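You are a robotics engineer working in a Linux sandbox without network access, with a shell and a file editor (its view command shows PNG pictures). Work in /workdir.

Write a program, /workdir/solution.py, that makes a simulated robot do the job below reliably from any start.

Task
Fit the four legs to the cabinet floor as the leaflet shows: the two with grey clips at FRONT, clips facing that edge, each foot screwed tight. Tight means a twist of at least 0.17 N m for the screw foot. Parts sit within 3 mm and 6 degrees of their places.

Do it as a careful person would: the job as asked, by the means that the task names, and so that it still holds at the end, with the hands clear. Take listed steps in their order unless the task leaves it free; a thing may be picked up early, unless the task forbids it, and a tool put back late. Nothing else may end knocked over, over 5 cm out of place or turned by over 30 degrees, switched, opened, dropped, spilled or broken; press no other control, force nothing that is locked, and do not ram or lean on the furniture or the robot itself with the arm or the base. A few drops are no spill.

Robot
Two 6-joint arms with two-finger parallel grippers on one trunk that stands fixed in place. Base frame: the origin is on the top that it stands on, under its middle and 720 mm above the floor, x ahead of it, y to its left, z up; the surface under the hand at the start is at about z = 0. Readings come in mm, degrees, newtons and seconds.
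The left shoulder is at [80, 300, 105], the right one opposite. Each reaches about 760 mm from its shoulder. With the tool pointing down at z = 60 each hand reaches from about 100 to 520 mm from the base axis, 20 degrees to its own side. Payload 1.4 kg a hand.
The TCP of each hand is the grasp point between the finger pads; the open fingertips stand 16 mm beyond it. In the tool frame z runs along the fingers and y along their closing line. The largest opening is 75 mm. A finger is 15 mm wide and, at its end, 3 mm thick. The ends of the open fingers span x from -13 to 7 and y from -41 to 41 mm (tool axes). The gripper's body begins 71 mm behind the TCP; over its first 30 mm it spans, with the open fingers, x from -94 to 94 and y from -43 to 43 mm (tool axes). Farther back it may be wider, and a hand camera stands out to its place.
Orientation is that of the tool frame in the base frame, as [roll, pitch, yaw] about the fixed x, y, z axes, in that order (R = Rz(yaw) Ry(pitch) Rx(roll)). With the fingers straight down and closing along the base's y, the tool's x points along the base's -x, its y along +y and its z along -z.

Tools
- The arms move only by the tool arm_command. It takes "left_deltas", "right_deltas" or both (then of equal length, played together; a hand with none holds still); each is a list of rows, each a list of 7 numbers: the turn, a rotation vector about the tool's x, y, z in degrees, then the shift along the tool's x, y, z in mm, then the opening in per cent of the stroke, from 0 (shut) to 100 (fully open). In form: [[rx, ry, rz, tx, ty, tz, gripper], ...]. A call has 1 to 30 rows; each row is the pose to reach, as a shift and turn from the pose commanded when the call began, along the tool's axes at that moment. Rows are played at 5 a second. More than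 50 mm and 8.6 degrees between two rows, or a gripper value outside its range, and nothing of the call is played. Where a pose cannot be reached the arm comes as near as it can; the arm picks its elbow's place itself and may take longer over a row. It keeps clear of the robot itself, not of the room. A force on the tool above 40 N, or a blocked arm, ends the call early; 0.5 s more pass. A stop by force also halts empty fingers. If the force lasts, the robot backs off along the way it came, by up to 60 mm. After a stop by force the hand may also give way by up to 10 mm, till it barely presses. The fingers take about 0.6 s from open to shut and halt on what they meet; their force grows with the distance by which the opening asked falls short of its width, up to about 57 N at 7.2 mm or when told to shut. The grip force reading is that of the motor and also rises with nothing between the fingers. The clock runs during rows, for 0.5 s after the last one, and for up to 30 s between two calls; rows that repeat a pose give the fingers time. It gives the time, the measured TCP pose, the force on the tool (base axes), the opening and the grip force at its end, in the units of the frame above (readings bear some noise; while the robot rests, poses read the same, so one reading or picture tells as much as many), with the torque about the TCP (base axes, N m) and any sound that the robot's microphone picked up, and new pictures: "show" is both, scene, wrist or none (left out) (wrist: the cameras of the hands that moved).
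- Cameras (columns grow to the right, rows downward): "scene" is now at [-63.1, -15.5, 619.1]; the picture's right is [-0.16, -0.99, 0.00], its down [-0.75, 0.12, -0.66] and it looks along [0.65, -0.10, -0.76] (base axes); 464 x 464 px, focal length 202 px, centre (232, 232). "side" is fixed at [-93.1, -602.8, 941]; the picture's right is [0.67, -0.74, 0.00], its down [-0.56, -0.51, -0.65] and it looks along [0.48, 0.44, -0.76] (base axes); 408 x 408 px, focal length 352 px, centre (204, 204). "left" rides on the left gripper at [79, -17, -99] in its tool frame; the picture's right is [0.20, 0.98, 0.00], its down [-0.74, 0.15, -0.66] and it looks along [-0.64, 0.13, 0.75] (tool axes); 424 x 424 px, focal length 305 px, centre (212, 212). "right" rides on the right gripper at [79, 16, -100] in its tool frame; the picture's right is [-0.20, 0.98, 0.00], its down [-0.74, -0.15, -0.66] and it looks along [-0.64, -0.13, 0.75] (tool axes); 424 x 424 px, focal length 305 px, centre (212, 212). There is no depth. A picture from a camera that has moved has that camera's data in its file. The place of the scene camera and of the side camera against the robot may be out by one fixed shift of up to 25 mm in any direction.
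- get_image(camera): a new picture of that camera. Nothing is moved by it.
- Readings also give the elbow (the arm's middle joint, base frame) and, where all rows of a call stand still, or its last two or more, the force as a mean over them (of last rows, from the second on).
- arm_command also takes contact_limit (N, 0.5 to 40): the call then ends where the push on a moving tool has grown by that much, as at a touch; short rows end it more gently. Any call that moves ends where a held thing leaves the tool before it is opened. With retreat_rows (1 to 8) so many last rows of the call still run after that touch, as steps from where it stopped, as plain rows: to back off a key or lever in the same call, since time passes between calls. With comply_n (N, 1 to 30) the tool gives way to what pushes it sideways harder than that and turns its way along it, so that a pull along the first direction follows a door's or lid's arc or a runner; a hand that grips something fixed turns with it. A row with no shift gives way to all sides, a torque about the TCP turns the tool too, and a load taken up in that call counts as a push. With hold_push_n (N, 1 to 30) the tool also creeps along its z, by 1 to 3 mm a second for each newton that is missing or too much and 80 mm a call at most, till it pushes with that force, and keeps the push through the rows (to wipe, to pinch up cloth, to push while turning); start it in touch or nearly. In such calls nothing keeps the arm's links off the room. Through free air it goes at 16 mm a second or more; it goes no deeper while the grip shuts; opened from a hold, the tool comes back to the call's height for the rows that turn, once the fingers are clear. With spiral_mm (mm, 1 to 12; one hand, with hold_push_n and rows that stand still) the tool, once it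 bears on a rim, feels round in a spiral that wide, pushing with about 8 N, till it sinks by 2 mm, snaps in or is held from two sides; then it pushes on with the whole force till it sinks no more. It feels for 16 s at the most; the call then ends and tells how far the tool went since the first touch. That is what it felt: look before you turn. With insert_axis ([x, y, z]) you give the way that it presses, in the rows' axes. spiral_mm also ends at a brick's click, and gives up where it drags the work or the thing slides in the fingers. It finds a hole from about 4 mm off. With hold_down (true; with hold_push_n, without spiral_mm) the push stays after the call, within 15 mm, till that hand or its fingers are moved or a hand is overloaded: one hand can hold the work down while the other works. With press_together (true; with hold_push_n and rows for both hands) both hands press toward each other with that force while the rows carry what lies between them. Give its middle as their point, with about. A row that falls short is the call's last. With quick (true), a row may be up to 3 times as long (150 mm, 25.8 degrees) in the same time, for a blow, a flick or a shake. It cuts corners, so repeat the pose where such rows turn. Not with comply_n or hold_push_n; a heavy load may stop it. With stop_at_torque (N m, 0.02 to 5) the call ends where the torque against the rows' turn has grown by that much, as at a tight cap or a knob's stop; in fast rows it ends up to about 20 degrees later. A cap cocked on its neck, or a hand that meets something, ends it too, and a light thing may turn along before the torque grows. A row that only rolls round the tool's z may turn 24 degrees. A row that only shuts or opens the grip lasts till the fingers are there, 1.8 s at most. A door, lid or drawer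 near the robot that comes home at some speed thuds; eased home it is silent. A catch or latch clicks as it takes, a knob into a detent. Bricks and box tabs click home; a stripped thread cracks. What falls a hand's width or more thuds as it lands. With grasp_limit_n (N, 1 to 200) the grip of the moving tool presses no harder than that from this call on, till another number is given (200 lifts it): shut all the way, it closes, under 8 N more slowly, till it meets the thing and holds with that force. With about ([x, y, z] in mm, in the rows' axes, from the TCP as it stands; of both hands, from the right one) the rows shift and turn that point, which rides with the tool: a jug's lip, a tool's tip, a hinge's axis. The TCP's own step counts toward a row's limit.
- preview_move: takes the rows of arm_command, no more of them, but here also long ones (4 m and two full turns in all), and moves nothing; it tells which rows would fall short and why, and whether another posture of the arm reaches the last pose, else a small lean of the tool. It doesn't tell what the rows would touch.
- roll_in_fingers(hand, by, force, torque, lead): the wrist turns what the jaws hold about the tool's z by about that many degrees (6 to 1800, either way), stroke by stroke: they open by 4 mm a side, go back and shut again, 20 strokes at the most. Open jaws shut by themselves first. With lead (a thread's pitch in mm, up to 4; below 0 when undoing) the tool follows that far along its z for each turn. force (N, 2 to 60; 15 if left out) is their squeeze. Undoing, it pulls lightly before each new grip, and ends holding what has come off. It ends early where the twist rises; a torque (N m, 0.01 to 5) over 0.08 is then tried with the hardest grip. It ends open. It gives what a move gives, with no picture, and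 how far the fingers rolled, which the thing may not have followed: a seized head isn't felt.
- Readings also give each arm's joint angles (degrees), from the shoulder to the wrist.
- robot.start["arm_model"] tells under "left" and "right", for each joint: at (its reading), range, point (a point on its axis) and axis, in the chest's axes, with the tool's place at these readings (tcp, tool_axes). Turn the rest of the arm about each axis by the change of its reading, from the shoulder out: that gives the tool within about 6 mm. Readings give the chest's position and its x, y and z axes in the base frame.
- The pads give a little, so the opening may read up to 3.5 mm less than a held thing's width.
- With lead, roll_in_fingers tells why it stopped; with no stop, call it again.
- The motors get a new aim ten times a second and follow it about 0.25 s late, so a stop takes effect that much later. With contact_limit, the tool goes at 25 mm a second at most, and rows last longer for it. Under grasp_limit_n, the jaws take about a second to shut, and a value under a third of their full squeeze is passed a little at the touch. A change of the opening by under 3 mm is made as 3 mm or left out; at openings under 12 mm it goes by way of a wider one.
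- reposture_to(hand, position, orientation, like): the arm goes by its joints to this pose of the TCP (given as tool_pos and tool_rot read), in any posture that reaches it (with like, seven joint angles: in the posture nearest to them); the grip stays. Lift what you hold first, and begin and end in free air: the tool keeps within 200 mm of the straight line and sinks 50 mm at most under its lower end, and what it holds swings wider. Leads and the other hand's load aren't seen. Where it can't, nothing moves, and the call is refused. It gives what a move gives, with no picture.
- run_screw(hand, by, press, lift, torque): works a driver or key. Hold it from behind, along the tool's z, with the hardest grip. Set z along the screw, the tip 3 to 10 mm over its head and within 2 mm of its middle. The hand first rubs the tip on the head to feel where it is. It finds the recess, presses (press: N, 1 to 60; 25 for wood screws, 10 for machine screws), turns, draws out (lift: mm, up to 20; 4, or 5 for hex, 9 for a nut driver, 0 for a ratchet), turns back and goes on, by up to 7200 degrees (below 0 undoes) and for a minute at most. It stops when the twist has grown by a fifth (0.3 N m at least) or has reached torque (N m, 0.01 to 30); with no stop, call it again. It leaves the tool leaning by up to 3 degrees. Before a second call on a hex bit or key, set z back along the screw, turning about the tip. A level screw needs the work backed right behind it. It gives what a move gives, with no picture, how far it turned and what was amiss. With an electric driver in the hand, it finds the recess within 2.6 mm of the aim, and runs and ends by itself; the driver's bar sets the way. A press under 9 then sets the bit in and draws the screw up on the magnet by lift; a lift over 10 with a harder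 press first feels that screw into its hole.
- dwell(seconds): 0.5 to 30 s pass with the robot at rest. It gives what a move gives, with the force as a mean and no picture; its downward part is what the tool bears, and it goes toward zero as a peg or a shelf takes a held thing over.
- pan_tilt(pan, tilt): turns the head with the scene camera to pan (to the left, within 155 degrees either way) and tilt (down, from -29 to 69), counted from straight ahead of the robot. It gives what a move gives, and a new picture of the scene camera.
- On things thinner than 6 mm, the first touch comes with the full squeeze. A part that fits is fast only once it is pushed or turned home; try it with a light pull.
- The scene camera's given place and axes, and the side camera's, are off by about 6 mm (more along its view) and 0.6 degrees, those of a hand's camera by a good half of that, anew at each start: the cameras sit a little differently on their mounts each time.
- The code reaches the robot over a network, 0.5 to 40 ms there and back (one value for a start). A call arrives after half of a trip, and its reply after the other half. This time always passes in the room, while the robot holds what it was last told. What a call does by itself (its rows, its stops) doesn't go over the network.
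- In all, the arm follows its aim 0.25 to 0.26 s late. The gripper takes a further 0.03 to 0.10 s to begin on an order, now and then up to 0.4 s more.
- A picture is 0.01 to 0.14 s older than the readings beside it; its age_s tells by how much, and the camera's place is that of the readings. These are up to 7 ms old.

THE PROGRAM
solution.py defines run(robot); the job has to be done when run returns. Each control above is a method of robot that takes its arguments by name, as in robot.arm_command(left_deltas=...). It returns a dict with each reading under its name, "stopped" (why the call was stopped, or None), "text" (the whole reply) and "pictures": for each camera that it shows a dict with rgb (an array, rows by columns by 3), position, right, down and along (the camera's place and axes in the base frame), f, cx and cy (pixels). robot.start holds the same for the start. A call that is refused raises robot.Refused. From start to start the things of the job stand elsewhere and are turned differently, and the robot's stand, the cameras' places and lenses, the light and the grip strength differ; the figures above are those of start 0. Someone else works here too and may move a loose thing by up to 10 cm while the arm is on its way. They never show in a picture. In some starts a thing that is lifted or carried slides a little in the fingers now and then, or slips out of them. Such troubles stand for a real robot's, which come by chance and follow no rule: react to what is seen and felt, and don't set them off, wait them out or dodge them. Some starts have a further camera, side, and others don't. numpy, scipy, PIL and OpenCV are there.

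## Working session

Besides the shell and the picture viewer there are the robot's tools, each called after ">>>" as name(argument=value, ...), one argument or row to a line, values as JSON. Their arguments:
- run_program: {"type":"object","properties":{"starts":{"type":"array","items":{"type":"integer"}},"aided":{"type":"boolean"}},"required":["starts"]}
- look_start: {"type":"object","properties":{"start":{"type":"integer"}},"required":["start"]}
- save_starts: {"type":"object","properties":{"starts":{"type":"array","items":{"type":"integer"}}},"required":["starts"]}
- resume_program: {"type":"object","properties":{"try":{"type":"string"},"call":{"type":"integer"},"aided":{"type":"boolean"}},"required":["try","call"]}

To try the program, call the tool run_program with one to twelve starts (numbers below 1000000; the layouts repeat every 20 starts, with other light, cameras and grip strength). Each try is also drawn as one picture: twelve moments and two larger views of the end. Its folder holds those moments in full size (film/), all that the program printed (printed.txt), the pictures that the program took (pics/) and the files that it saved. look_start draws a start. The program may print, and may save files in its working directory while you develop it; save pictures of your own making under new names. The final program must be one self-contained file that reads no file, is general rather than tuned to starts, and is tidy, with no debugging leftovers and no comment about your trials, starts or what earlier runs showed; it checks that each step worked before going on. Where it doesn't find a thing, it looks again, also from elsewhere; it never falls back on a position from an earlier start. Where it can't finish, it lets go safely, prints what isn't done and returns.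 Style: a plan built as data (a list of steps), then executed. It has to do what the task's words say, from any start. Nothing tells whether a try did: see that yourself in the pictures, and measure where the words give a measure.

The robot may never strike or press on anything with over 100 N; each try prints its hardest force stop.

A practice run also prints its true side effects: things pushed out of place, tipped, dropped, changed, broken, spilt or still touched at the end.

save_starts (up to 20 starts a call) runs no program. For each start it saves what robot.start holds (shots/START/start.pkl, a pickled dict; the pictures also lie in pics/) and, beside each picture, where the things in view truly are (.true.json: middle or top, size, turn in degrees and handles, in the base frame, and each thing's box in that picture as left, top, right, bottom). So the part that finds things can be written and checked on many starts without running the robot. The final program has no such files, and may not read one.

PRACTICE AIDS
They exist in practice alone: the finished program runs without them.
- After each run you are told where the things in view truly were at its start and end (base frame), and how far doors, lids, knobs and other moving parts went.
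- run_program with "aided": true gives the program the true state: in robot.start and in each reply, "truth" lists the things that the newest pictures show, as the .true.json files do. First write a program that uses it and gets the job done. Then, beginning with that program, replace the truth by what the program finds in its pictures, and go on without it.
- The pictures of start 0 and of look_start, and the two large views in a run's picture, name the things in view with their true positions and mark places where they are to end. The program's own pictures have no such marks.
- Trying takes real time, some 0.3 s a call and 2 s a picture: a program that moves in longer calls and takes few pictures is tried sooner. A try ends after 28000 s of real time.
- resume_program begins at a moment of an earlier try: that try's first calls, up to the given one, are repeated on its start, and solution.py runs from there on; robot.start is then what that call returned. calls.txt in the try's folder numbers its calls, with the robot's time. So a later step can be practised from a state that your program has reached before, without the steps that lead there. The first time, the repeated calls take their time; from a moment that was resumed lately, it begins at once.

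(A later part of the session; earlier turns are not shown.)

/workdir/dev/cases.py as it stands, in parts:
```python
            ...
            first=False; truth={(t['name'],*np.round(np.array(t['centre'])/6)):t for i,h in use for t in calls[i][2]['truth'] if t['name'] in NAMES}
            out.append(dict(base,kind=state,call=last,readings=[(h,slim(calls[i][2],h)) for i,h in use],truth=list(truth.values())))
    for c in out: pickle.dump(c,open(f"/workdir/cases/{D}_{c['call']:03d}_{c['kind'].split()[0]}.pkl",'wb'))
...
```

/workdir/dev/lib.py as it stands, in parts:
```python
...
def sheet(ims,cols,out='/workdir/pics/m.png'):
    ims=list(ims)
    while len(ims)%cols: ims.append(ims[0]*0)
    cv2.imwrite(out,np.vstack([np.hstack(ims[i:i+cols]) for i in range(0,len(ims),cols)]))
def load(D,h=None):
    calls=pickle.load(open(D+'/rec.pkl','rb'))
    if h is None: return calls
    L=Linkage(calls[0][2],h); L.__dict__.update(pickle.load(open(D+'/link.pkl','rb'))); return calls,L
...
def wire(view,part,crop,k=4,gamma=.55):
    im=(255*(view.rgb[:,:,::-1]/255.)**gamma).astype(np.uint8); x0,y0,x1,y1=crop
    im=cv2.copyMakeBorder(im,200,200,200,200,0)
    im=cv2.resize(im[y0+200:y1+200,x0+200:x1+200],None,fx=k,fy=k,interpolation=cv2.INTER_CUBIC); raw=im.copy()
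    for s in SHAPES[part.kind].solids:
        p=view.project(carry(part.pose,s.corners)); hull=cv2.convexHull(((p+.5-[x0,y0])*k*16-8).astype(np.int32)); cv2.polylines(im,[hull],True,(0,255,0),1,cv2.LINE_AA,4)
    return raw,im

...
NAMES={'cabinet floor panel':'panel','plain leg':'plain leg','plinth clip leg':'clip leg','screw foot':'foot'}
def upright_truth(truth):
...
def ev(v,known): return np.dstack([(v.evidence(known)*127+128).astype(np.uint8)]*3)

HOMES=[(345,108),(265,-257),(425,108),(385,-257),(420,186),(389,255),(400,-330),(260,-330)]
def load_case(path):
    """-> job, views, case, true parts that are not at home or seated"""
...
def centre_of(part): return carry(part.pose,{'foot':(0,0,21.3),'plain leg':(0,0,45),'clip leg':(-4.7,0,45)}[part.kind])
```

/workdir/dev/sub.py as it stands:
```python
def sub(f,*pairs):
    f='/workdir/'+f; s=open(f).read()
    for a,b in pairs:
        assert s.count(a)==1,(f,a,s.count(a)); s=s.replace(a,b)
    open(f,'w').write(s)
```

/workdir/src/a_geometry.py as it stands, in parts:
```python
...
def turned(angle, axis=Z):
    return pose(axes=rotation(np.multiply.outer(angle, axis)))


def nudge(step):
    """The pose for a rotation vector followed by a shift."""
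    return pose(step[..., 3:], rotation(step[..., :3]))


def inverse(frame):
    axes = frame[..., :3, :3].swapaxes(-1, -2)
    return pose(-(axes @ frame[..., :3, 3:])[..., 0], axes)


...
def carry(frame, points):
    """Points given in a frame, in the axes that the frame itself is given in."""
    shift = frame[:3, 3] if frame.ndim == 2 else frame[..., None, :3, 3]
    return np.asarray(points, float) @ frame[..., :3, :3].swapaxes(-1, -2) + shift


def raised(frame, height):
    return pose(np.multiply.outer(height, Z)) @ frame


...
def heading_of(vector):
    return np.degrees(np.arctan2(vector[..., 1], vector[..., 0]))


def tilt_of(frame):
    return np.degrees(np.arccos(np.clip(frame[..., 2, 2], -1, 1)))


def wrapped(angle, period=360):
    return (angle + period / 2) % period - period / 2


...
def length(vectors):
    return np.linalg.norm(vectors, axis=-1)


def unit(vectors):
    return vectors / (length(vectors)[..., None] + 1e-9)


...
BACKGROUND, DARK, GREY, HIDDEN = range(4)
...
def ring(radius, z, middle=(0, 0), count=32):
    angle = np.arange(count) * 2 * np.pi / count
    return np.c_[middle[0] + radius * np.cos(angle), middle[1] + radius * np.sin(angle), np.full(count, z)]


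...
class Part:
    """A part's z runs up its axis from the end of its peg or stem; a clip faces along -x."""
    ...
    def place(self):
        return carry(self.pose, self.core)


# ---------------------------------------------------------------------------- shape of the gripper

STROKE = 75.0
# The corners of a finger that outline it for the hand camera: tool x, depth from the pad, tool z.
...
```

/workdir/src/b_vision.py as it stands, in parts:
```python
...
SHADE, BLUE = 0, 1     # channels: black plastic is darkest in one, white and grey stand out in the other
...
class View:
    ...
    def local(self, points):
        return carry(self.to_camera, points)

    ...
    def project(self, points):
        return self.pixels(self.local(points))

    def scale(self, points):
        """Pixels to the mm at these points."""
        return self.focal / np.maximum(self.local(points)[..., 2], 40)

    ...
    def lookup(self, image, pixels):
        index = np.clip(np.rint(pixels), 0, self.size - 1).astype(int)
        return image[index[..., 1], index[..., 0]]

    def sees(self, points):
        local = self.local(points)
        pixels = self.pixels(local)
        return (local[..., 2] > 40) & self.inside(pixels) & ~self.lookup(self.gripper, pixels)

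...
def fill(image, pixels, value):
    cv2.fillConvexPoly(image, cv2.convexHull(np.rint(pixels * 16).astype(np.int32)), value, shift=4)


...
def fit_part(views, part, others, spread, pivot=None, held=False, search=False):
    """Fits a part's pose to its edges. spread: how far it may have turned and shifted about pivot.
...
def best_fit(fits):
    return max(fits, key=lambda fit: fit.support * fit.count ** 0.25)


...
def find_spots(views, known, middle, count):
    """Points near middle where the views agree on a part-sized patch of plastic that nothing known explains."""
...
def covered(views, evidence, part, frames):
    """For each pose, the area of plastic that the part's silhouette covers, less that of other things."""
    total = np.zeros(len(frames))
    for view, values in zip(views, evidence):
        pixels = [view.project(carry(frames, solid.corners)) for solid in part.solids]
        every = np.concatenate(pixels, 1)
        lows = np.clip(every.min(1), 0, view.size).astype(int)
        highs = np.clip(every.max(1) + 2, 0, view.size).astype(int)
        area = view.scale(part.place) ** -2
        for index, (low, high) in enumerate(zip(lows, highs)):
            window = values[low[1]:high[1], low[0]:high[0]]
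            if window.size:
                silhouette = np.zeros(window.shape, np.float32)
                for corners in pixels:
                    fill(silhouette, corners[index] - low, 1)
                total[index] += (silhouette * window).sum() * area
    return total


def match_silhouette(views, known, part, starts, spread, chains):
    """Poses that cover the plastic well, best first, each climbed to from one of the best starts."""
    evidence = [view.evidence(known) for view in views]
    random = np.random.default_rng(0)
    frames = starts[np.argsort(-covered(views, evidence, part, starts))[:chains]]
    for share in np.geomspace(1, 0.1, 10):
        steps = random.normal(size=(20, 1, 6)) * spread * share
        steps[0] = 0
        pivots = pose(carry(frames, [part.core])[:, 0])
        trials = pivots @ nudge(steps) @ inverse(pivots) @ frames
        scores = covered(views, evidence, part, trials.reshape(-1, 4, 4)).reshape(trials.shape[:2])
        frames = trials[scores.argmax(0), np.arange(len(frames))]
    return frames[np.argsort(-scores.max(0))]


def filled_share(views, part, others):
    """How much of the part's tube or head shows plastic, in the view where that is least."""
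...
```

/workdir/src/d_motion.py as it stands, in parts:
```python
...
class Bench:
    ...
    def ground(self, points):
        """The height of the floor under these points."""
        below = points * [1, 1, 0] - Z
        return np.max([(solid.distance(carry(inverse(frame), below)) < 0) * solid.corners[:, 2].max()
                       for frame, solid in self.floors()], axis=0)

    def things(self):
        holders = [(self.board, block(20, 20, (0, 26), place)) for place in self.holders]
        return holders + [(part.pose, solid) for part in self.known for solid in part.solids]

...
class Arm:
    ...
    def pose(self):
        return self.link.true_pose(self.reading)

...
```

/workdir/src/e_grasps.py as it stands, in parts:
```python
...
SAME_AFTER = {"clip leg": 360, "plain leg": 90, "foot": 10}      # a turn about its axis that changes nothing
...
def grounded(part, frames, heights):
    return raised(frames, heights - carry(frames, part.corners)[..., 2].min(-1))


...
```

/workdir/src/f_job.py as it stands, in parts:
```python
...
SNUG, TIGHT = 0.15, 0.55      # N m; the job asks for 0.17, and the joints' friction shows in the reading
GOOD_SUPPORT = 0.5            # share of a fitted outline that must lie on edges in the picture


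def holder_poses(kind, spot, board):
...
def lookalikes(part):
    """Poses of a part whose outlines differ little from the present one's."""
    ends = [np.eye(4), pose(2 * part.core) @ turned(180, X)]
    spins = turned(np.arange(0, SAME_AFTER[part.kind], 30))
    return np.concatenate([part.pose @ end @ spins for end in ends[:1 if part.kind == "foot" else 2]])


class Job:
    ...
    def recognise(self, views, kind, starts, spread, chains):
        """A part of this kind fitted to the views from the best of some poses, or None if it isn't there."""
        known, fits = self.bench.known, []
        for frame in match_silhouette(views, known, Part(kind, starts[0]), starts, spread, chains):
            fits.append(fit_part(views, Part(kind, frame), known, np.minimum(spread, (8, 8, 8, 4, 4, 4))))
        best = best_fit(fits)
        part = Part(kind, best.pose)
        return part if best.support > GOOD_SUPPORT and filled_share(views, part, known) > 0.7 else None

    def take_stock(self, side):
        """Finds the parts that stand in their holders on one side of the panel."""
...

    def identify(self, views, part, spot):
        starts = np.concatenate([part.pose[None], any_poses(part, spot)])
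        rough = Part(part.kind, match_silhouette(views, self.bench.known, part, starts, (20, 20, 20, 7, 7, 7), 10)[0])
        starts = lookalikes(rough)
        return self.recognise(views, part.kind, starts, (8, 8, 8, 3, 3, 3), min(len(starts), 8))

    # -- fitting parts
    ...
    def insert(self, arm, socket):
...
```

```bash
cd /workdir && cat >> src/b_vision.py <<'E'


def band_contrast(views, part):
    """How many times brighter a leg's middle is than its tube, as it is where a clip's grey band or plate shows."""
    contrasts = []
    for view in views:
        facing = 17 * unit(carry(inverse(part.pose), view.camera[:3, 3]) * [1, 1, 0])
        lines = [carry(part.pose, facing + np.outer(heights, Z)) for heights in (range(40, 50), range(60, 86))]
        band, tube = (view.project(line[view.sees(line)]) for line in lines)
        if len(band) == 10 and len(tube) > 10 and length(band[0] - band[-1]) > 3:
            band, tube = (view.lookup(view.channels[BLUE], pixels) + 10 for pixels in (band, tube))
            contrasts.append(np.median(band) / np.percentile(tube, 30))
    return np.median(contrasts) if contrasts else np.nan
E
cd dev && cat > t14.py <<'E'
from lib import *
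for f in sorted(glob.glob('/workdir/cases/*stock.pkl')):
    job,views,c,loose,Ls=load_case(f); print(f[15:-10],end=' ')
    side=1 if c['readings'][0][0]=='left' else -1
    for t in loose:
        if 'leg' in t['kind'] and side*(t['centre'][1]+75)>0:
            p=upright_truth([t])[0]; p.pose=c['M']@p.pose
            p.pose=fit_part(views,p,job.bench.known,(.01,.01,.01,2,2,.5)).pose
            print(t['kind'],np.array([band_contrast([v],p) for v in views]),end=' ')
    print()
E
python3 t14.py
```

```text
013_start0_011 clip leg [ nan 2.6  2.75 2.52] plain leg [0.98  nan 1.03  nan] 
013_start0_021 clip leg [2.87 2.16 2.71 3.11] plain leg [1.05 0.95  nan 0.97] 
014_start1_011 clip leg [2.36  nan 2.86 2.18] plain leg [1.01 1.02 1.02  nan] 
014_start1_021 clip leg [2.7  1.83 2.77 3.45] plain leg [ nan 0.94  nan 0.93] 
014_start5_010 clip leg [ nan  nan 2.95 2.2 ] plain leg [1.02 1.15 1.04 0.96] 
014_start5_020 clip leg [2.92 1.89 1.64 3.61] plain leg [1.07 0.94  nan 1.01] 
014_start9_012 clip leg [ nan  nan 3.28 2.25] plain leg [0.96  nan 1.1  0.98] 
014_start9_022 clip leg [2.81 1.88 2.78 3.18] plain leg [0.97 1.    nan 0.92] 
015_start5_010 clip leg [ nan  nan 2.93 2.47] plain leg [1.02 1.13 1.01 0.96] 
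015_start5_020 clip leg [3.06 1.96 1.43 3.61] plain leg [1.04 0.9   nan 0.92] 
016_start2_010 clip leg [ nan  nan 3.11 2.34] plain leg [1.06  nan 1.02  nan] 
016_start2_020 clip leg [3.2  2.27 2.08 3.84] plain leg [0.98 0.98  nan 0.95] 
016_start3_012 clip leg [ nan  nan 3.47 1.99] plain leg [0.98  nan 1.   1.  ] 
016_start3_022 clip leg [2.75 2.22 2.83 3.44] plain leg [1.01 0.97  nan 0.94] 
016_start4_012 clip leg [ nan  nan 3.09 2.8 ] plain leg [0.92  nan 1.1   nan] 
016_start4_022 clip leg [3.03 1.64 1.76 3.69] plain leg [0.95 1.02  nan 0.88] 
016_start6_010 clip leg [ nan  nan 3.17 2.5 ] plain leg [0.95  nan 1.03 0.98] 
016_start6_020 clip leg [2.83 1.74 2.41 4.27] plain leg [ nan 0.94  nan 0.91] 
```

```bash
cd /workdir/dev && cat > t15.py <<'E'
"""identify on the recorded searches: python3 t15.py part nparts [filter]"""
from lib import *
import re
part_no,nparts=int(sys.argv[1]),int(sys.argv[2]); flt=sys.argv[3] if len(sys.argv)>3 else ''
todo=pickle.load(open('/workdir/cases/list.pk','rb')) if glob.glob('/workdir/cases/list.pk') else None
if todo is None:
    todo=[]; count=Counter()
    for f in sorted(glob.glob('/workdir/cases/*.pkl')):
        if 'stock' in f: continue
        job,views,c,loose,Ls=load_case(f)
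        for k,t in enumerate(loose):
            key=(f[15:25],t['kind'],*np.round(np.array(t['centre'])/15)); d=[length(v.local(t['at'])) for v in views]
            if sum(v.sees(t['at']) for v in views)>=2 and max(d)<380 and count[key]<2: count[key]+=1; todo.append((f,k))
    pickle.dump(todo,open('/workdir/cases/list.pk','wb')); print(len(todo)); sys.exit()
for n,(f,k) in list(enumerate(todo))[part_no::nparts]:
    if flt and str(n) not in flt.split(','): continue
    job,views,c,loose,Ls=load_case(f); t=loose[k]; t0=time.process_time()
    spots=find_spots(views,job.bench.known,t['at']*[1,1,0]+30*Z,4); d=[length((s-t['at'])[:2]) for s in spots]
    if not d or min(d)>50: print(n,f[15:-4],t['kind'],t['tilt'],'NOSPOT',flush=True); continue
    p=job.identify(views,Part(t['kind'],pose((0,0,300))),spots[np.argmin(d)])
    if p is None: print(n,f[15:-4],t['kind'],t['tilt'],'NONE',flush=True); continue
    e=centre_of(p)-t['at']; ok=length(e)<6 and abs(tilt_of(p.pose)-t['tilt'])<8
    if t['kind']!='foot' and t['tilt']>30: ok=ok and abs(wrapped(heading_of(p.pose[:3,2])-t.get('axis',heading_of(p.pose[:3,2]))))<20
    print(n,f[15:-4],t['kind'],t['tilt'],'ok' if ok else 'WRONG',e.round(1),'tilt %.0f'%tilt_of(p.pose),'cpu %.0f'%(time.process_time()-t0),flush=True)
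    pickle.dump(p.pose,open(f'/workdir/cases/found_{n}.pk','wb'))
E
python3 t15.py 0 1; export OMP_NUM_THREADS=1 OPENBLAS_NUM_THREADS=1; (python3 t15.py 0 2 > a.txt & python3 t15.py 1 2 > b.txt; wait); cat a.txt b.txt | sort -n | grep -v " ok " ; cat a.txt b.txt | grep -c " ok "; head -5 a.txt
```

```text
62
8 016_start2_204_plain plain leg 93 NONE
11 016_start2_238_foot foot 174 WRONG [  6.    4.7 -14.5] tilt 42 cpu 2
13 016_start2_279_foot foot 50 WRONG [ 3.3  1.2 -2. ] tilt 60 cpu 2
21 016_start3_378_clip clip leg 95 NONE
23 016_start3_381_clip clip leg 95 NONE
27 016_start3_464_plain clip leg 101 NONE
33 016_start4_103_clip plain leg 93 NONE
34 016_start4_122_clip plain leg 0 NONE
45 016_start4_358_foot foot 180 WRONG [  4.4   1.5 -24.6] tilt 2 cpu 2
48 016_start6_063_clip clip leg 54 NONE
52 016_start6_136_plain plain leg 96 NONE
53 016_start6_139_plain plain leg 96 NONE
50
0 013_start0_100_plain plain leg 0 ok [-0.3 -2.5 -1.1] tilt 0 cpu 2
2 016_start2_046_clip clip leg 87 ok [-1.2  0.8 -1.5] tilt 86 cpu 4
4 016_start2_079_clip clip leg 0 ok [-1.5  0.6 -2.3] tilt 0 cpu 4
6 016_start2_127_clip clip leg 90 ok [1.4 1.  0.1] tilt 89 cpu 4
8 016_start2_204_plain plain leg 93 NONE
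```

```bash
cd /workdir/dev && cat > t16.py <<'E'
from lib import *
import lib
todo=pickle.load(open('/workdir/cases/list.pk','rb')); ims=[]
_f=fit_part; last=[]
def fit_part(views,part,*a,**k):
    r=_f(views,part,*a,**k); last.append(r); return r
lib.fit_part=fit_part
for n in map(int,sys.argv[1:]):
    f,k=todo[n]; job,views,c,loose,Ls=load_case(f); t=loose[k]; last.clear()
    spots=find_spots(views,job.bench.known,t['at']*[1,1,0]+30*Z,4); d=[length((s-t['at'])[:2]) for s in spots]
    p=job.identify(views,Part(t['kind'],pose((0,0,300))),spots[np.argmin(d)]); b=best_fit(last); q=p or Part(t['kind'],b.pose)
    print(n,t['kind'],t['tilt'],bool(p),'support %.2f'%b.support,b.count,'fill %.2f'%filled_share(views,q,job.bench.known),'err',centre_of(q)-t['at'],'tilt %.0f'%tilt_of(q.pose))
    for v in views:
        x,y=np.clip(v.project(t['at']),0,423).astype(int); r=int(75*v.scale(t['at'])); crop=(x-r,y-r,x+r,y+r)
        raw,im=wire(v,q,crop,k=2); e=cv2.copyMakeBorder(ev(v,job.bench.known),200,200,200,200,0)[y-r+200:y+r+200,x-r+200:x+r+200]
        ims+=[cv2.resize(a,(240,240),interpolation=cv2.INTER_AREA) for a in(im,e)]
sheet(ims,6)
E
python3 t16.py 8 11 13 21 45 48
```

```text
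8 plain leg 93 False support 0.49 283 fill 0.99 err [ 0.4   1.47 -2.04] tilt 92
11 foot 174 True support 0.75 136 fill 0.97 err [  6.02   4.7  -14.45] tilt 42
13 foot 50 True support 0.68 142 fill 0.91 err [ 3.33  1.21 -1.98] tilt 60
21 clip leg 95 False support 0.22 350 fill 0.93 err [-15.83 -51.99  17.07] tilt 111
45 foot 180 True support 0.89 202 fill 0.90 err [  4.42   1.52 -24.64] tilt 2
48 clip leg 54 False support 0.25 440 fill 0.70 err [-31.31 -18.3   15.71] tilt 88
```

View /workdir/pics/m.png

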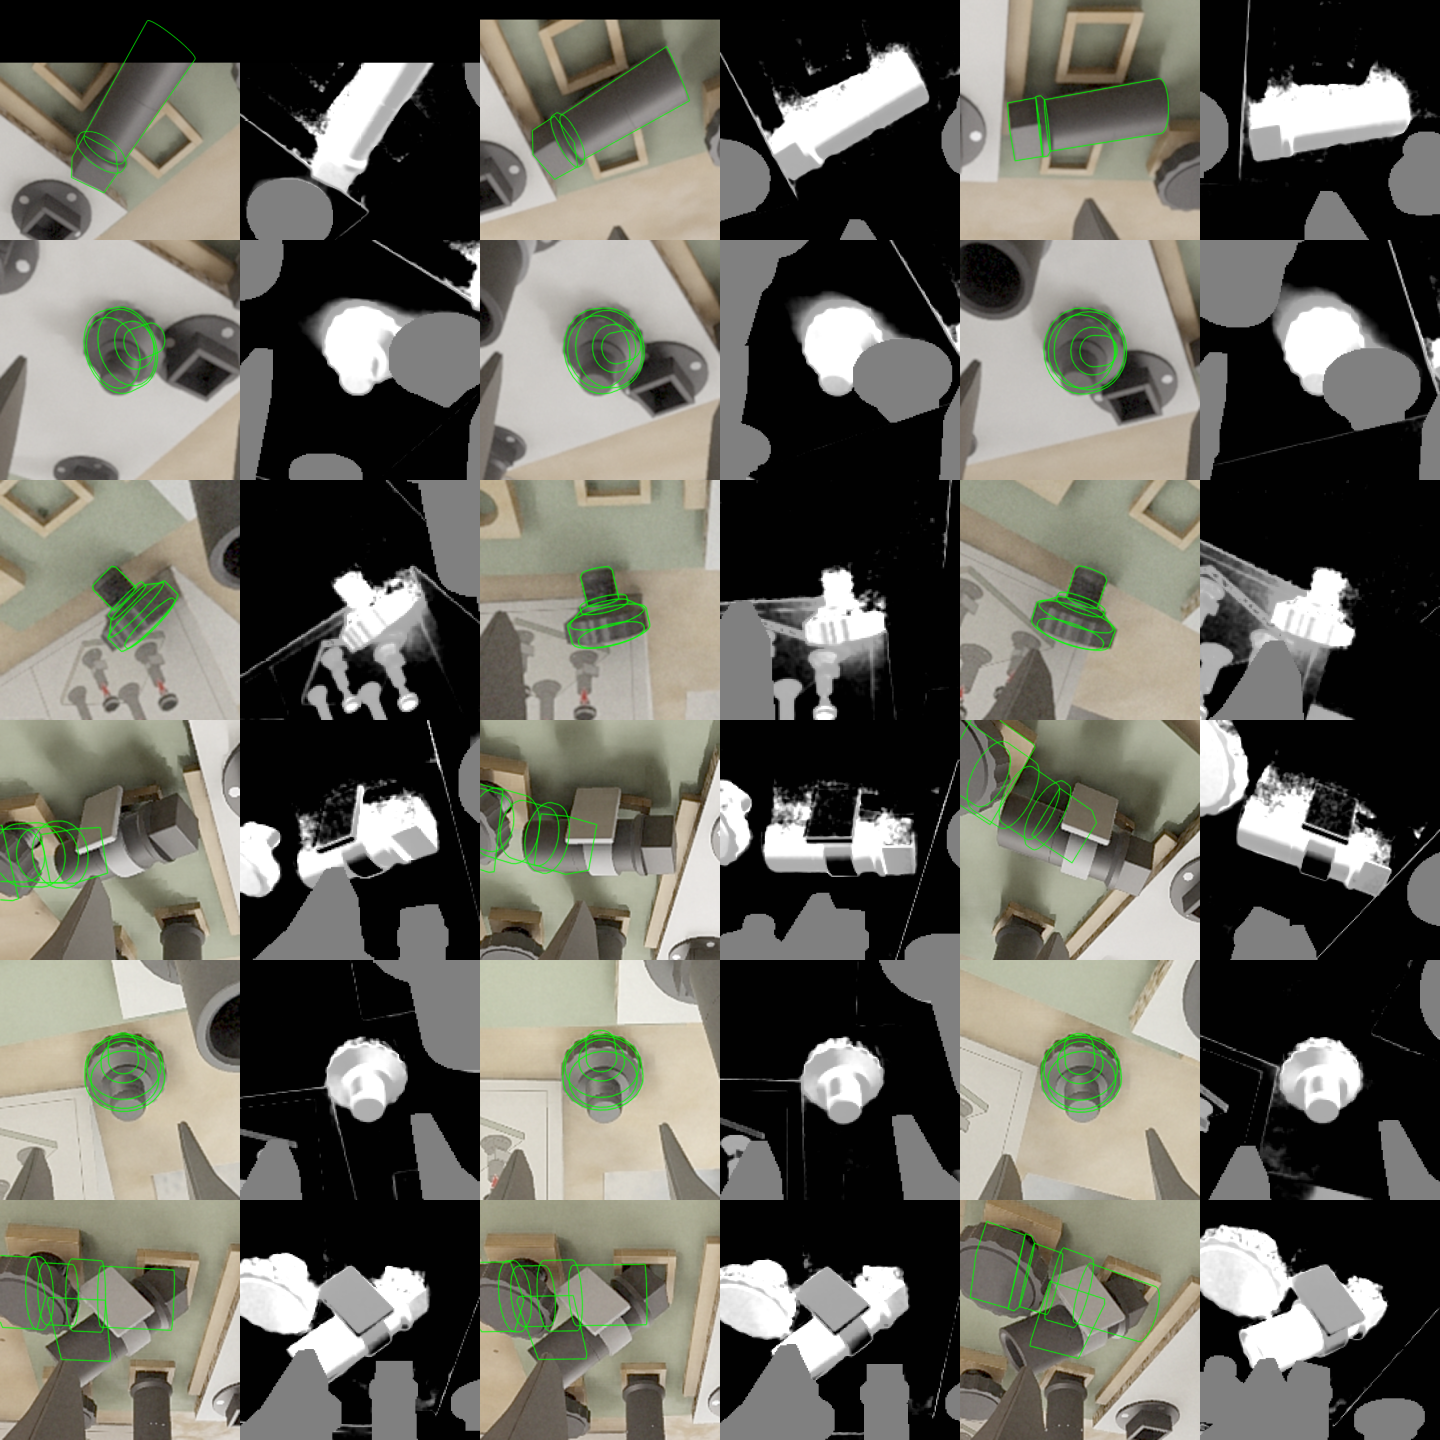

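```bash
cd /workdir && python3 - <<'E'
import sys; sys.path.insert(0,'dev')
from sub import sub
sub('src/a_geometry.py',
('''        return carry(self.pose, self.core)
''','''        return carry(self.pose, self.core)

    def lowest(self, frames):
        """The height of its lowest corner in each of these poses."""
        return carry(frames, self.corners)[..., 2].min(-1)
'''))
sub('src/e_grasps.py',
('''heights - carry(frames, part.corners)[..., 2].min(-1))''','''heights - part.lowest(frames))'''))
sub('src/b_vision.py',
('''def match_silhouette(views, known, part, starts, spread, chains):
    """Poses that cover the plastic well, best first, each climbed to from one of the best starts."""
    evidence = [view.evidence(known) for view in views]
    random = np.random.default_rng(0)
    frames = starts[np.argsort(-covered(views, evidence, part, starts))[:chains]]
''','''def match_silhouette(views, known, part, starts, spread, chains, floor):
    """Poses above a floor that cover the plastic well, best first, each climbed to from one of the best starts."""
    def afloat(frames):
        return raised(frames, np.maximum(floor - part.lowest(frames), 0))

    evidence = [view.evidence(known) for view in views]
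    random, starts = np.random.default_rng(0), afloat(starts)
    frames = starts[np.argsort(-covered(views, evidence, part, starts))[:chains]]
'''),
('''        trials = pivots @ nudge(steps) @ inverse(pivots) @ frames
''','''        trials = afloat(pivots @ nudge(steps) @ inverse(pivots) @ frames)
'''))
sub('src/d_motion.py',
('''    def things(self):''','''    def floor_near(self, point):
        """A height that a part near this point cannot seem to lie under."""
        return self.ground(point + ring(25, 0, count=8)).min() - 3

    def things(self):'''))
sub('src/f_job.py',
('''GOOD_SUPPORT = 0.5 ''','''GOOD_SUPPORT = 0.4 '''),
('''        known, fits = self.bench.known, []
        for frame in match_silhouette(views, known, Part(kind, starts[0]), starts, spread, chains):
            fits.append(fit_part(views, Part(kind, frame), known, np.minimum(spread, (8, 8, 8, 4, 4, 4))))
        best = best_fit(fits)
        part = Part(kind, best.pose)
        return part if best.support > GOOD_SUPPORT and filled_share(views, part, known) > 0.7 else None
''','''        known, part = self.bench.known, Part(kind, starts[0])
        floor = self.bench.floor_near(part.place)
        best = best_fit([fit_part(views, Part(kind, frame), known, np.minimum(spread, (8, 8, 8, 4, 4, 4)))
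                         for frame in match_silhouette(views, known, part, starts, spread, chains, floor)])
        part.pose, contrast = best.pose, band_contrast(views, Part(kind, best.pose))
        right_kind = {"clip leg": contrast > CLIP_CONTRAST, "plain leg": contrast < CLIP_CONTRAST, "foot": True}[kind]
        plausible = part.lowest(part.pose) > floor - 4 and filled_share(views, part, known) > 0.7
        return part if best.support > GOOD_SUPPORT and right_kind and plausible else None
'''),
('''# share of a fitted outline that must lie on edges in the picture
''','''# share of a fitted outline that must lie on edges in the picture
CLIP_CONTRAST = 1.45          # a clip looks more than so many times brighter than a tube
'''),
('''        rough = Part(part.kind, match_silhouette(views, self.bench.known, part, starts, (20, 20, 20, 7, 7, 7), 10)[0])
        starts = lookalikes(rough)
        return self.recognise(views, part.kind, starts, (8, 8, 8, 3, 3, 3), min(len(starts), 8))
''','''        floor = self.bench.floor_near(spot)
        rough = match_silhouette(views, self.bench.known, part, starts, (20, 20, 20, 7, 7, 7), 12, floor)
        starts = rough[:5] if part.kind == "foot" else lookalikes(Part(part.kind, rough[0]))
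        return self.recognise(views, part.kind, starts, (8, 8, 8, 3, 3, 3), min(len(starts), 8))
'''),
('''    """Poses of a part whose outlines differ little from the present one's."""
    ends = [np.eye(4), pose(2 * part.core) @ turned(180, X)]
    spins = turned(np.arange(0, SAME_AFTER[part.kind], 30))
    return np.concatenate([part.pose @ end @ spins for end in ends[:1 if part.kind == "foot" else 2]])
''','''    """Poses of a leg whose outlines differ little from the present one's."""
    spins = turned(np.arange(0, SAME_AFTER[part.kind], 30))
    return np.concatenate([part.pose @ end @ spins for end in (np.eye(4), pose(2 * part.core) @ turned(180, X))])
'''))
sub('dev/cases.py',
('''            out.append(''','''            if state!='stock':
                for i,(n,kw,r) in enumerate(calls):
                    for t in r.get('truth',[]):
                        p=np.array(t['centre'])
                        if t['name'] in NAMES and t['tilt']<3 and ((i>last and p[2]<60 and min(length(p[:2]-h) for h in HOMES)<3) or (i<last and abs(p[2]-(136 if 'foot' in t['name'] else 78))<1.5 and abs(p[1]-tp.pose[1,3])<95)):
                            if all(length(p-u['centre'])>(15 if p[2]>60 else 3) for u in truth.values()): truth[i,*p]=t
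            out.append('''))
E
cd dev; for r in 013_start0 014_start9 016_start2 016_start3 016_start4 016_start6; do python3 cases.py $r; done >/dev/null
sed -i "s/    p=job.identify(views,Part(t\['kind'\],pose((0,0,300))),spots\[np.argmin(d)\])/    last.clear(); p=job.identify(views,Part(t['kind'],pose((0,0,300))),spots[np.argmin(d)]); b=best_fit(last); f=f[:-4]+' s%.2f b%.1f    '%(b.support,band_contrast(views,Part(t['kind'],b.pose)))/" t15.py
sed -i "s/^import re/import lib\n_f=fit_part; last=[]\ndef fit_part(*a,**k):\n    r=_f(*a,**k); last.append(r); return r\nlib.fit_part=fit_part/" t15.py
export OMP_NUM_THREADS=1 OPENBLAS_NUM_THREADS=1; (python3 t15.py 0 2 > a.txt & python3 t15.py 1 2 > b.txt; wait); cat a.txt b.txt | sort -n | grep -v " ok " ; cat a.txt b.txt | grep -c " ok "; for k in "clip leg" "plain leg" " foot "; do cat a.txt b.txt | grep " ok " | grep "$k" | awk '{printf "%s/%s ",$3,$4}'; echo; done
```

```text
13 016_start2_279_foot s0.80 b0.6 foot 50 WRONG [1.6 0.8 1.8] tilt 40 cpu 3
21 016_start3_378_clip s0.22 b0.8 clip leg 95 NONE
27 016_start3_464_plain s0.16 b1.2 clip leg 101 NONE
29 016_start3_478_plain s0.17 b0.6 clip leg 98 NONE
34 016_start4_122_clip s1.00 b1.0 plain leg 0 NONE
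45 016_start4_358_foot s0.86 b0.4 foot 180 WRONG [2.2 1.3 5.5] tilt 175 cpu 3
48 016_start6_063_clip s0.25 b3.6 clip leg 54 NONE
55
s0.66/b2.7 s0.75/b3.0 s0.77/b2.5 s0.65/b2.3 s0.62/b2.2 s0.89/b2.3 s0.90/b2.7 s0.89/b2.8 s0.92/b3.0 s0.62/b2.7 s0.68/b2.7 s0.76/b2.5 s0.85/b2.9 s0.69/b2.8 s0.85/b2.2 s0.81/b2.6 
s0.80/b1.0 s0.50/b1.0 s0.81/b1.0 s1.00/b1.0 s0.76/b1.0 s0.92/b1.0 s0.46/b1.2 s0.67/b1.0 s0.55/b1.0 s0.84/b1.0 s0.79/b1.0 s0.78/b1.0 s0.92/b0.9 s0.95/b0.9 s1.00/b1.0 s0.92/b1.0 s0.43/b1.1 s0.91/b1.0 
s0.92/b0.2 s0.90/b0.5 s0.96/b1.1 s0.85/b1.0 s0.89/b1.0 s0.92/b1.0 s0.70/b1.1 s0.88/b0.2 s0.89/b0.6 s0.77/b1.0 s0.90/b0.5 s0.93/b0.4 s0.97/b0.2 s0.79/b0.4 s0.92/b0.8 s0.98/b1.0 s0.92/b1.0 s0.91/b0.7 s0.82/b0.5 s0.91/b0.9 s0.85/b0.5 
```

```bash
cd /workdir/dev; python3 t16.py 13 21 27 34 45 48
```

```text
13 foot 50 True support 0.80 142 fill 0.95 err [1.62 0.81 1.76] tilt 40
21 clip leg 95 False support 0.22 350 fill 0.93 err [-15.83 -51.99  17.07] tilt 111
27 clip leg 101 False support 0.16 406 fill 0.71 err [-24.2   16.42   5.39] tilt 77
34 plain leg 0 False support 1.00 324 fill 0.67 err [4.25 0.78 2.04] tilt 1
45 foot 180 True support 0.86 132 fill 0.90 err [2.18 1.27 5.46] tilt 175
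48 clip leg 54 False support 0.25 440 fill 0.70 err [-31.31 -18.3   15.71] tilt 88
```

View /workdir/pics/m.png

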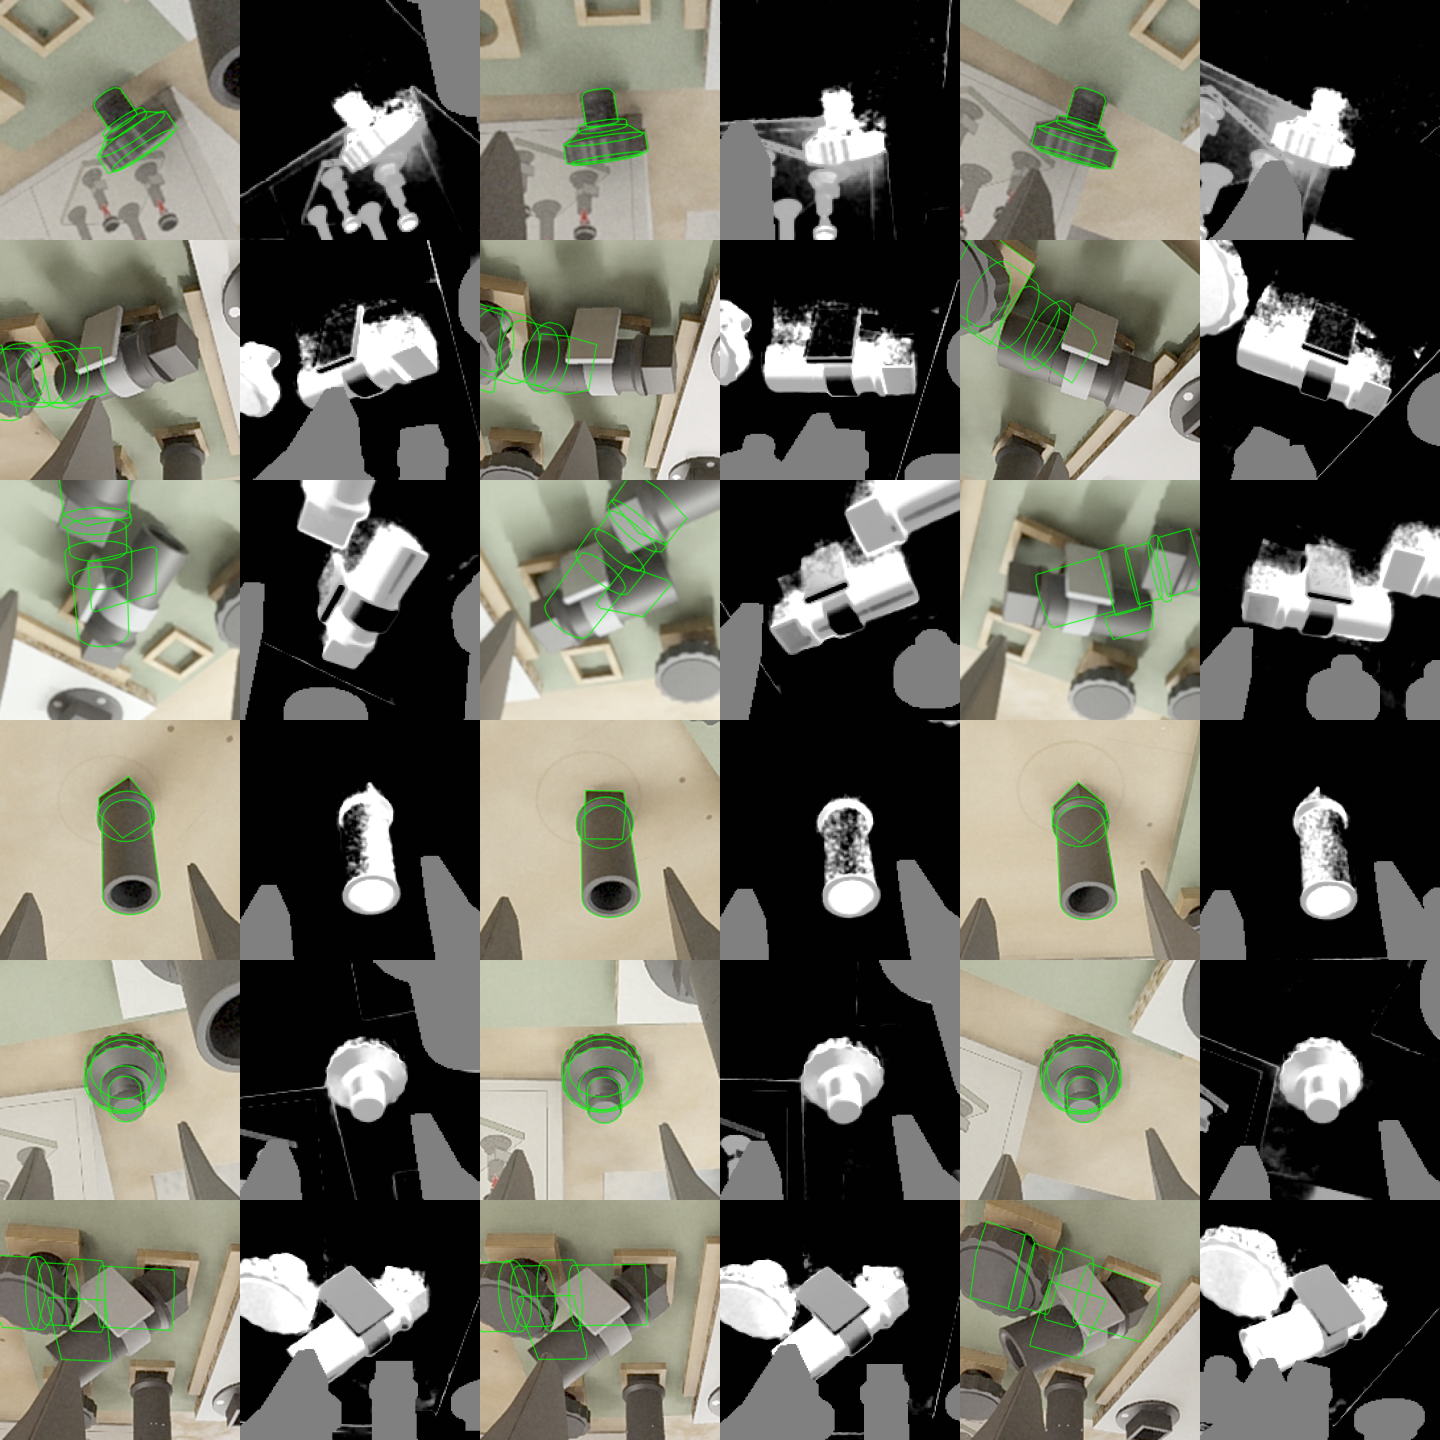

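```bash
cd /workdir && python3 - <<'E'
import sys; sys.path.insert(0,'dev')
from sub import sub
sub('src/b_vision.py',
('''    """For each pose, the area of plastic that the part's silhouette covers, less that of other things."""
''','''    """For each pose, the area of plastic that the part's silhouette covers, less that of other things.

    A clip may shine as brightly as those, so whatever it covers never counts against a pose.
    """
'''),
('''                silhouette = np.zeros(window.shape, np.float32)
                for corners in pixels:
                    fill(silhouette, corners[index] - low, 1)
                total[index] += (silhouette * window).sum() * area
''','''                tones = np.full(window.shape, BACKGROUND, np.uint8)
                for solid, corners in zip(part.solids, pixels):
                    fill(tones, corners[index] - low, solid.tone)
                total[index] += window[(tones == DARK) | ((tones == GREY) & (window > 0))].sum() * area
'''))
sub('src/f_job.py',
('''        floor = self.bench.floor_near(spot)
        rough = match_silhouette(views, self.bench.known, part, starts, (20, 20, 20, 7, 7, 7), 12, floor)
        starts = rough[:5] if part.kind == "foot" else lookalikes(Part(part.kind, rough[0]))
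        return self.recognise(views, part.kind, starts, (8, 8, 8, 3, 3, 3), min(len(starts), 8))
''','''        floor = self.bench.floor_near(spot)
        rough = match_silhouette(views, self.bench.known, part, starts, (20, 20, 20, 7, 7, 7), 16, floor)
        for _ in range(3):
            starts = rough[:5] if part.kind == "foot" else lookalikes(Part(part.kind, rough[0]))
            found = self.recognise(views, part.kind, starts, (8, 8, 8, 3, 3, 3), min(len(starts), 8))
            places = carry(rough, [part.core])[:, 0]
            rough = rough[(length(places - places[0]) > 12) | (abs(rough[:, :3, 2] @ rough[0, :3, 2]) < 0.9)]
            if found or not len(rough):
                break
        return found
'''),
('''    def identify(self, views, part, spot):
''','''    def identify(self, views, part, spot):
        """The part as it lies near a spot, or None. Its likeliest silhouettes are tried in turn."""
'''))
E
cd dev; cat > t12.py <<'E'
"""the survey on the recorded stock views"""
from lib import *
import lib
_f=fit_part; last=[]
def fit_part(views,part,*a,**k):
    r=_f(views,part,*a,**k); last.append(r); return r
lib.fit_part=fit_part
for f in sorted(glob.glob('/workdir/cases/*stock.pkl'))[int(sys.argv[1])::int(sys.argv[2])]:
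    job,views,c,loose,Ls=load_case(f); b=job.bench; side=1 if c['readings'][0][0]=='left' else -1; it=iter(views); ghosts=[]
    if side==1: b.parts=[Part(q.kind,c['M']@q.pose) for q in upright_truth([t for t in loose if t['centre'][1]<-75])]
    n=len(b.parts)
    class A: look_at=lambda s,*a: next(it)
    job.arm_for=lambda p:A()
    def r2(views,kind,*a):
        last.clear(); p=Job.recognise(job,views,kind,*a); r=best_fit(last); q=Part(kind,r.pose)
        d=min(length(centre_of(q)-t['at']) for t in loose if t['kind']==kind or ('leg' in kind and 'leg' in t['kind']))
        if d>12 and r.support>.4: ghosts.append(f"{kind[0]}{r.support:.2f}/{r.count}/{filled_share(views,q,b.known):.2f}")
        return p
    job.recognise=r2; job.take_stock(side)
    print(f[15:-10],[(p.kind[0],round(min(length(centre_of(p)-t['at']) for t in loose if t['kind']==p.kind),1)) for p in b.parts[n:]],'ghosts',*ghosts,flush=True)
E
export OMP_NUM_THREADS=1 OPENBLAS_NUM_THREADS=1; (python3 t15.py 0 2 > a.txt & python3 t15.py 1 2 > b.txt; wait); cat a.txt b.txt | sort -n | grep -v " ok " ; cat a.txt b.txt | grep -c " ok "; (python3 t12.py 0 2 > a.txt & python3 t12.py 1 2 > b.txt; wait); cat a.txt b.txt | sed 's/np.float64//g'
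```

```text
13 016_start2_279_foot s0.83 b0.6 foot 50 WRONG [1.7 0.9 1.7] tilt 40 cpu 4
21 016_start3_378_clip s0.21 b2.3 clip leg 95 NONE
23 016_start3_381_clip s0.23 b6.3 clip leg 95 NONE
27 016_start3_464_plain s0.50 b2.4 clip leg 101 NONE
34 016_start4_122_clip s0.99 b1.0 plain leg 0 NONE
45 016_start4_358_foot s0.91 b0.4 foot 180 WRONG [1.  1.2 6.7] tilt 175 cpu 3
48 016_start6_063_clip s0.25 b0.9 clip leg 54 NONE
55
013_start0_011 [('c', (1.7)), ('f', (1.9)), ('f', (3.8)), ('p', (2.7))] ghosts
014_start1_011 [('f', (1.7)), ('c', (1.1)), ('f', (2.3)), ('p', (1.6))] ghosts
014_start5_010 [('f', (1.5)), ('c', (1.3)), ('f', (2.8)), ('p', (2.1))] ghosts
014_start9_012 [('c', (1.6)), ('p', (1.9)), ('f', (1.3)), ('f', (1.8))] ghosts f0.70/20/0.00
015_start5_010 [('f', (2.6)), ('c', (1.6)), ('f', (3.6)), ('p', (2.8))] ghosts
016_start2_010 [('c', (1.7)), ('f', (1.6)), ('f', (2.2)), ('p', (2.8))] ghosts
016_start3_012 [('c', (1.5)), ('f', (1.1)), ('p', (1.5)), ('f', (1.1))] ghosts f0.42/259/0.59 f0.79/24/0.00 f0.56/70/0.00
016_start4_012 [('c', (4.5)), ('p', (4.6)), ('f', (3.7)), ('f', (4.8))] ghosts f0.41/250/0.69
016_start6_010 [('c', (3.8)), ('f', (1.0)), ('f', (1.5)), ('p', (1.1))] ghosts
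013_start0_021 [('c', (1.8)), ('f', (1.0)), ('p', (4.1)), ('f', (1.0))] ghosts
014_start1_021 [('c', (0.6)), ('p', (0.9)), ('f', (0.3)), ('f', (1.0))] ghosts
014_start5_020 [('c', (2.2)), ('p', (2.4)), ('f', (2.1)), ('f', (2.3))] ghosts
014_start9_022 [('c', (1.2)), ('p', (2.0)), ('f', (1.0)), ('f', (0.9))] ghosts
015_start5_020 [('c', (4.0)), ('p', (3.1)), ('f', (4.6)), ('f', (4.7))] ghosts
016_start2_020 [('c', (2.2)), ('p', (2.2)), ('f', (3.2)), ('f', (2.9))] ghosts
016_start3_022 [('c', (1.9)), ('p', (2.6)), ('f', (1.6)), ('f', (1.3))] ghosts
016_start4_022 [('c', (1.6)), ('p', (1.3)), ('f', (1.4)), ('f', (1.2)), ('f', (221.8))] ghosts f0.41/83/0.00 f0.40/89/0.89
016_start6_020 [('c', (2.6)), ('p', (3.6)), ('f', (1.8)), ('f', (1.9))] ghosts
```

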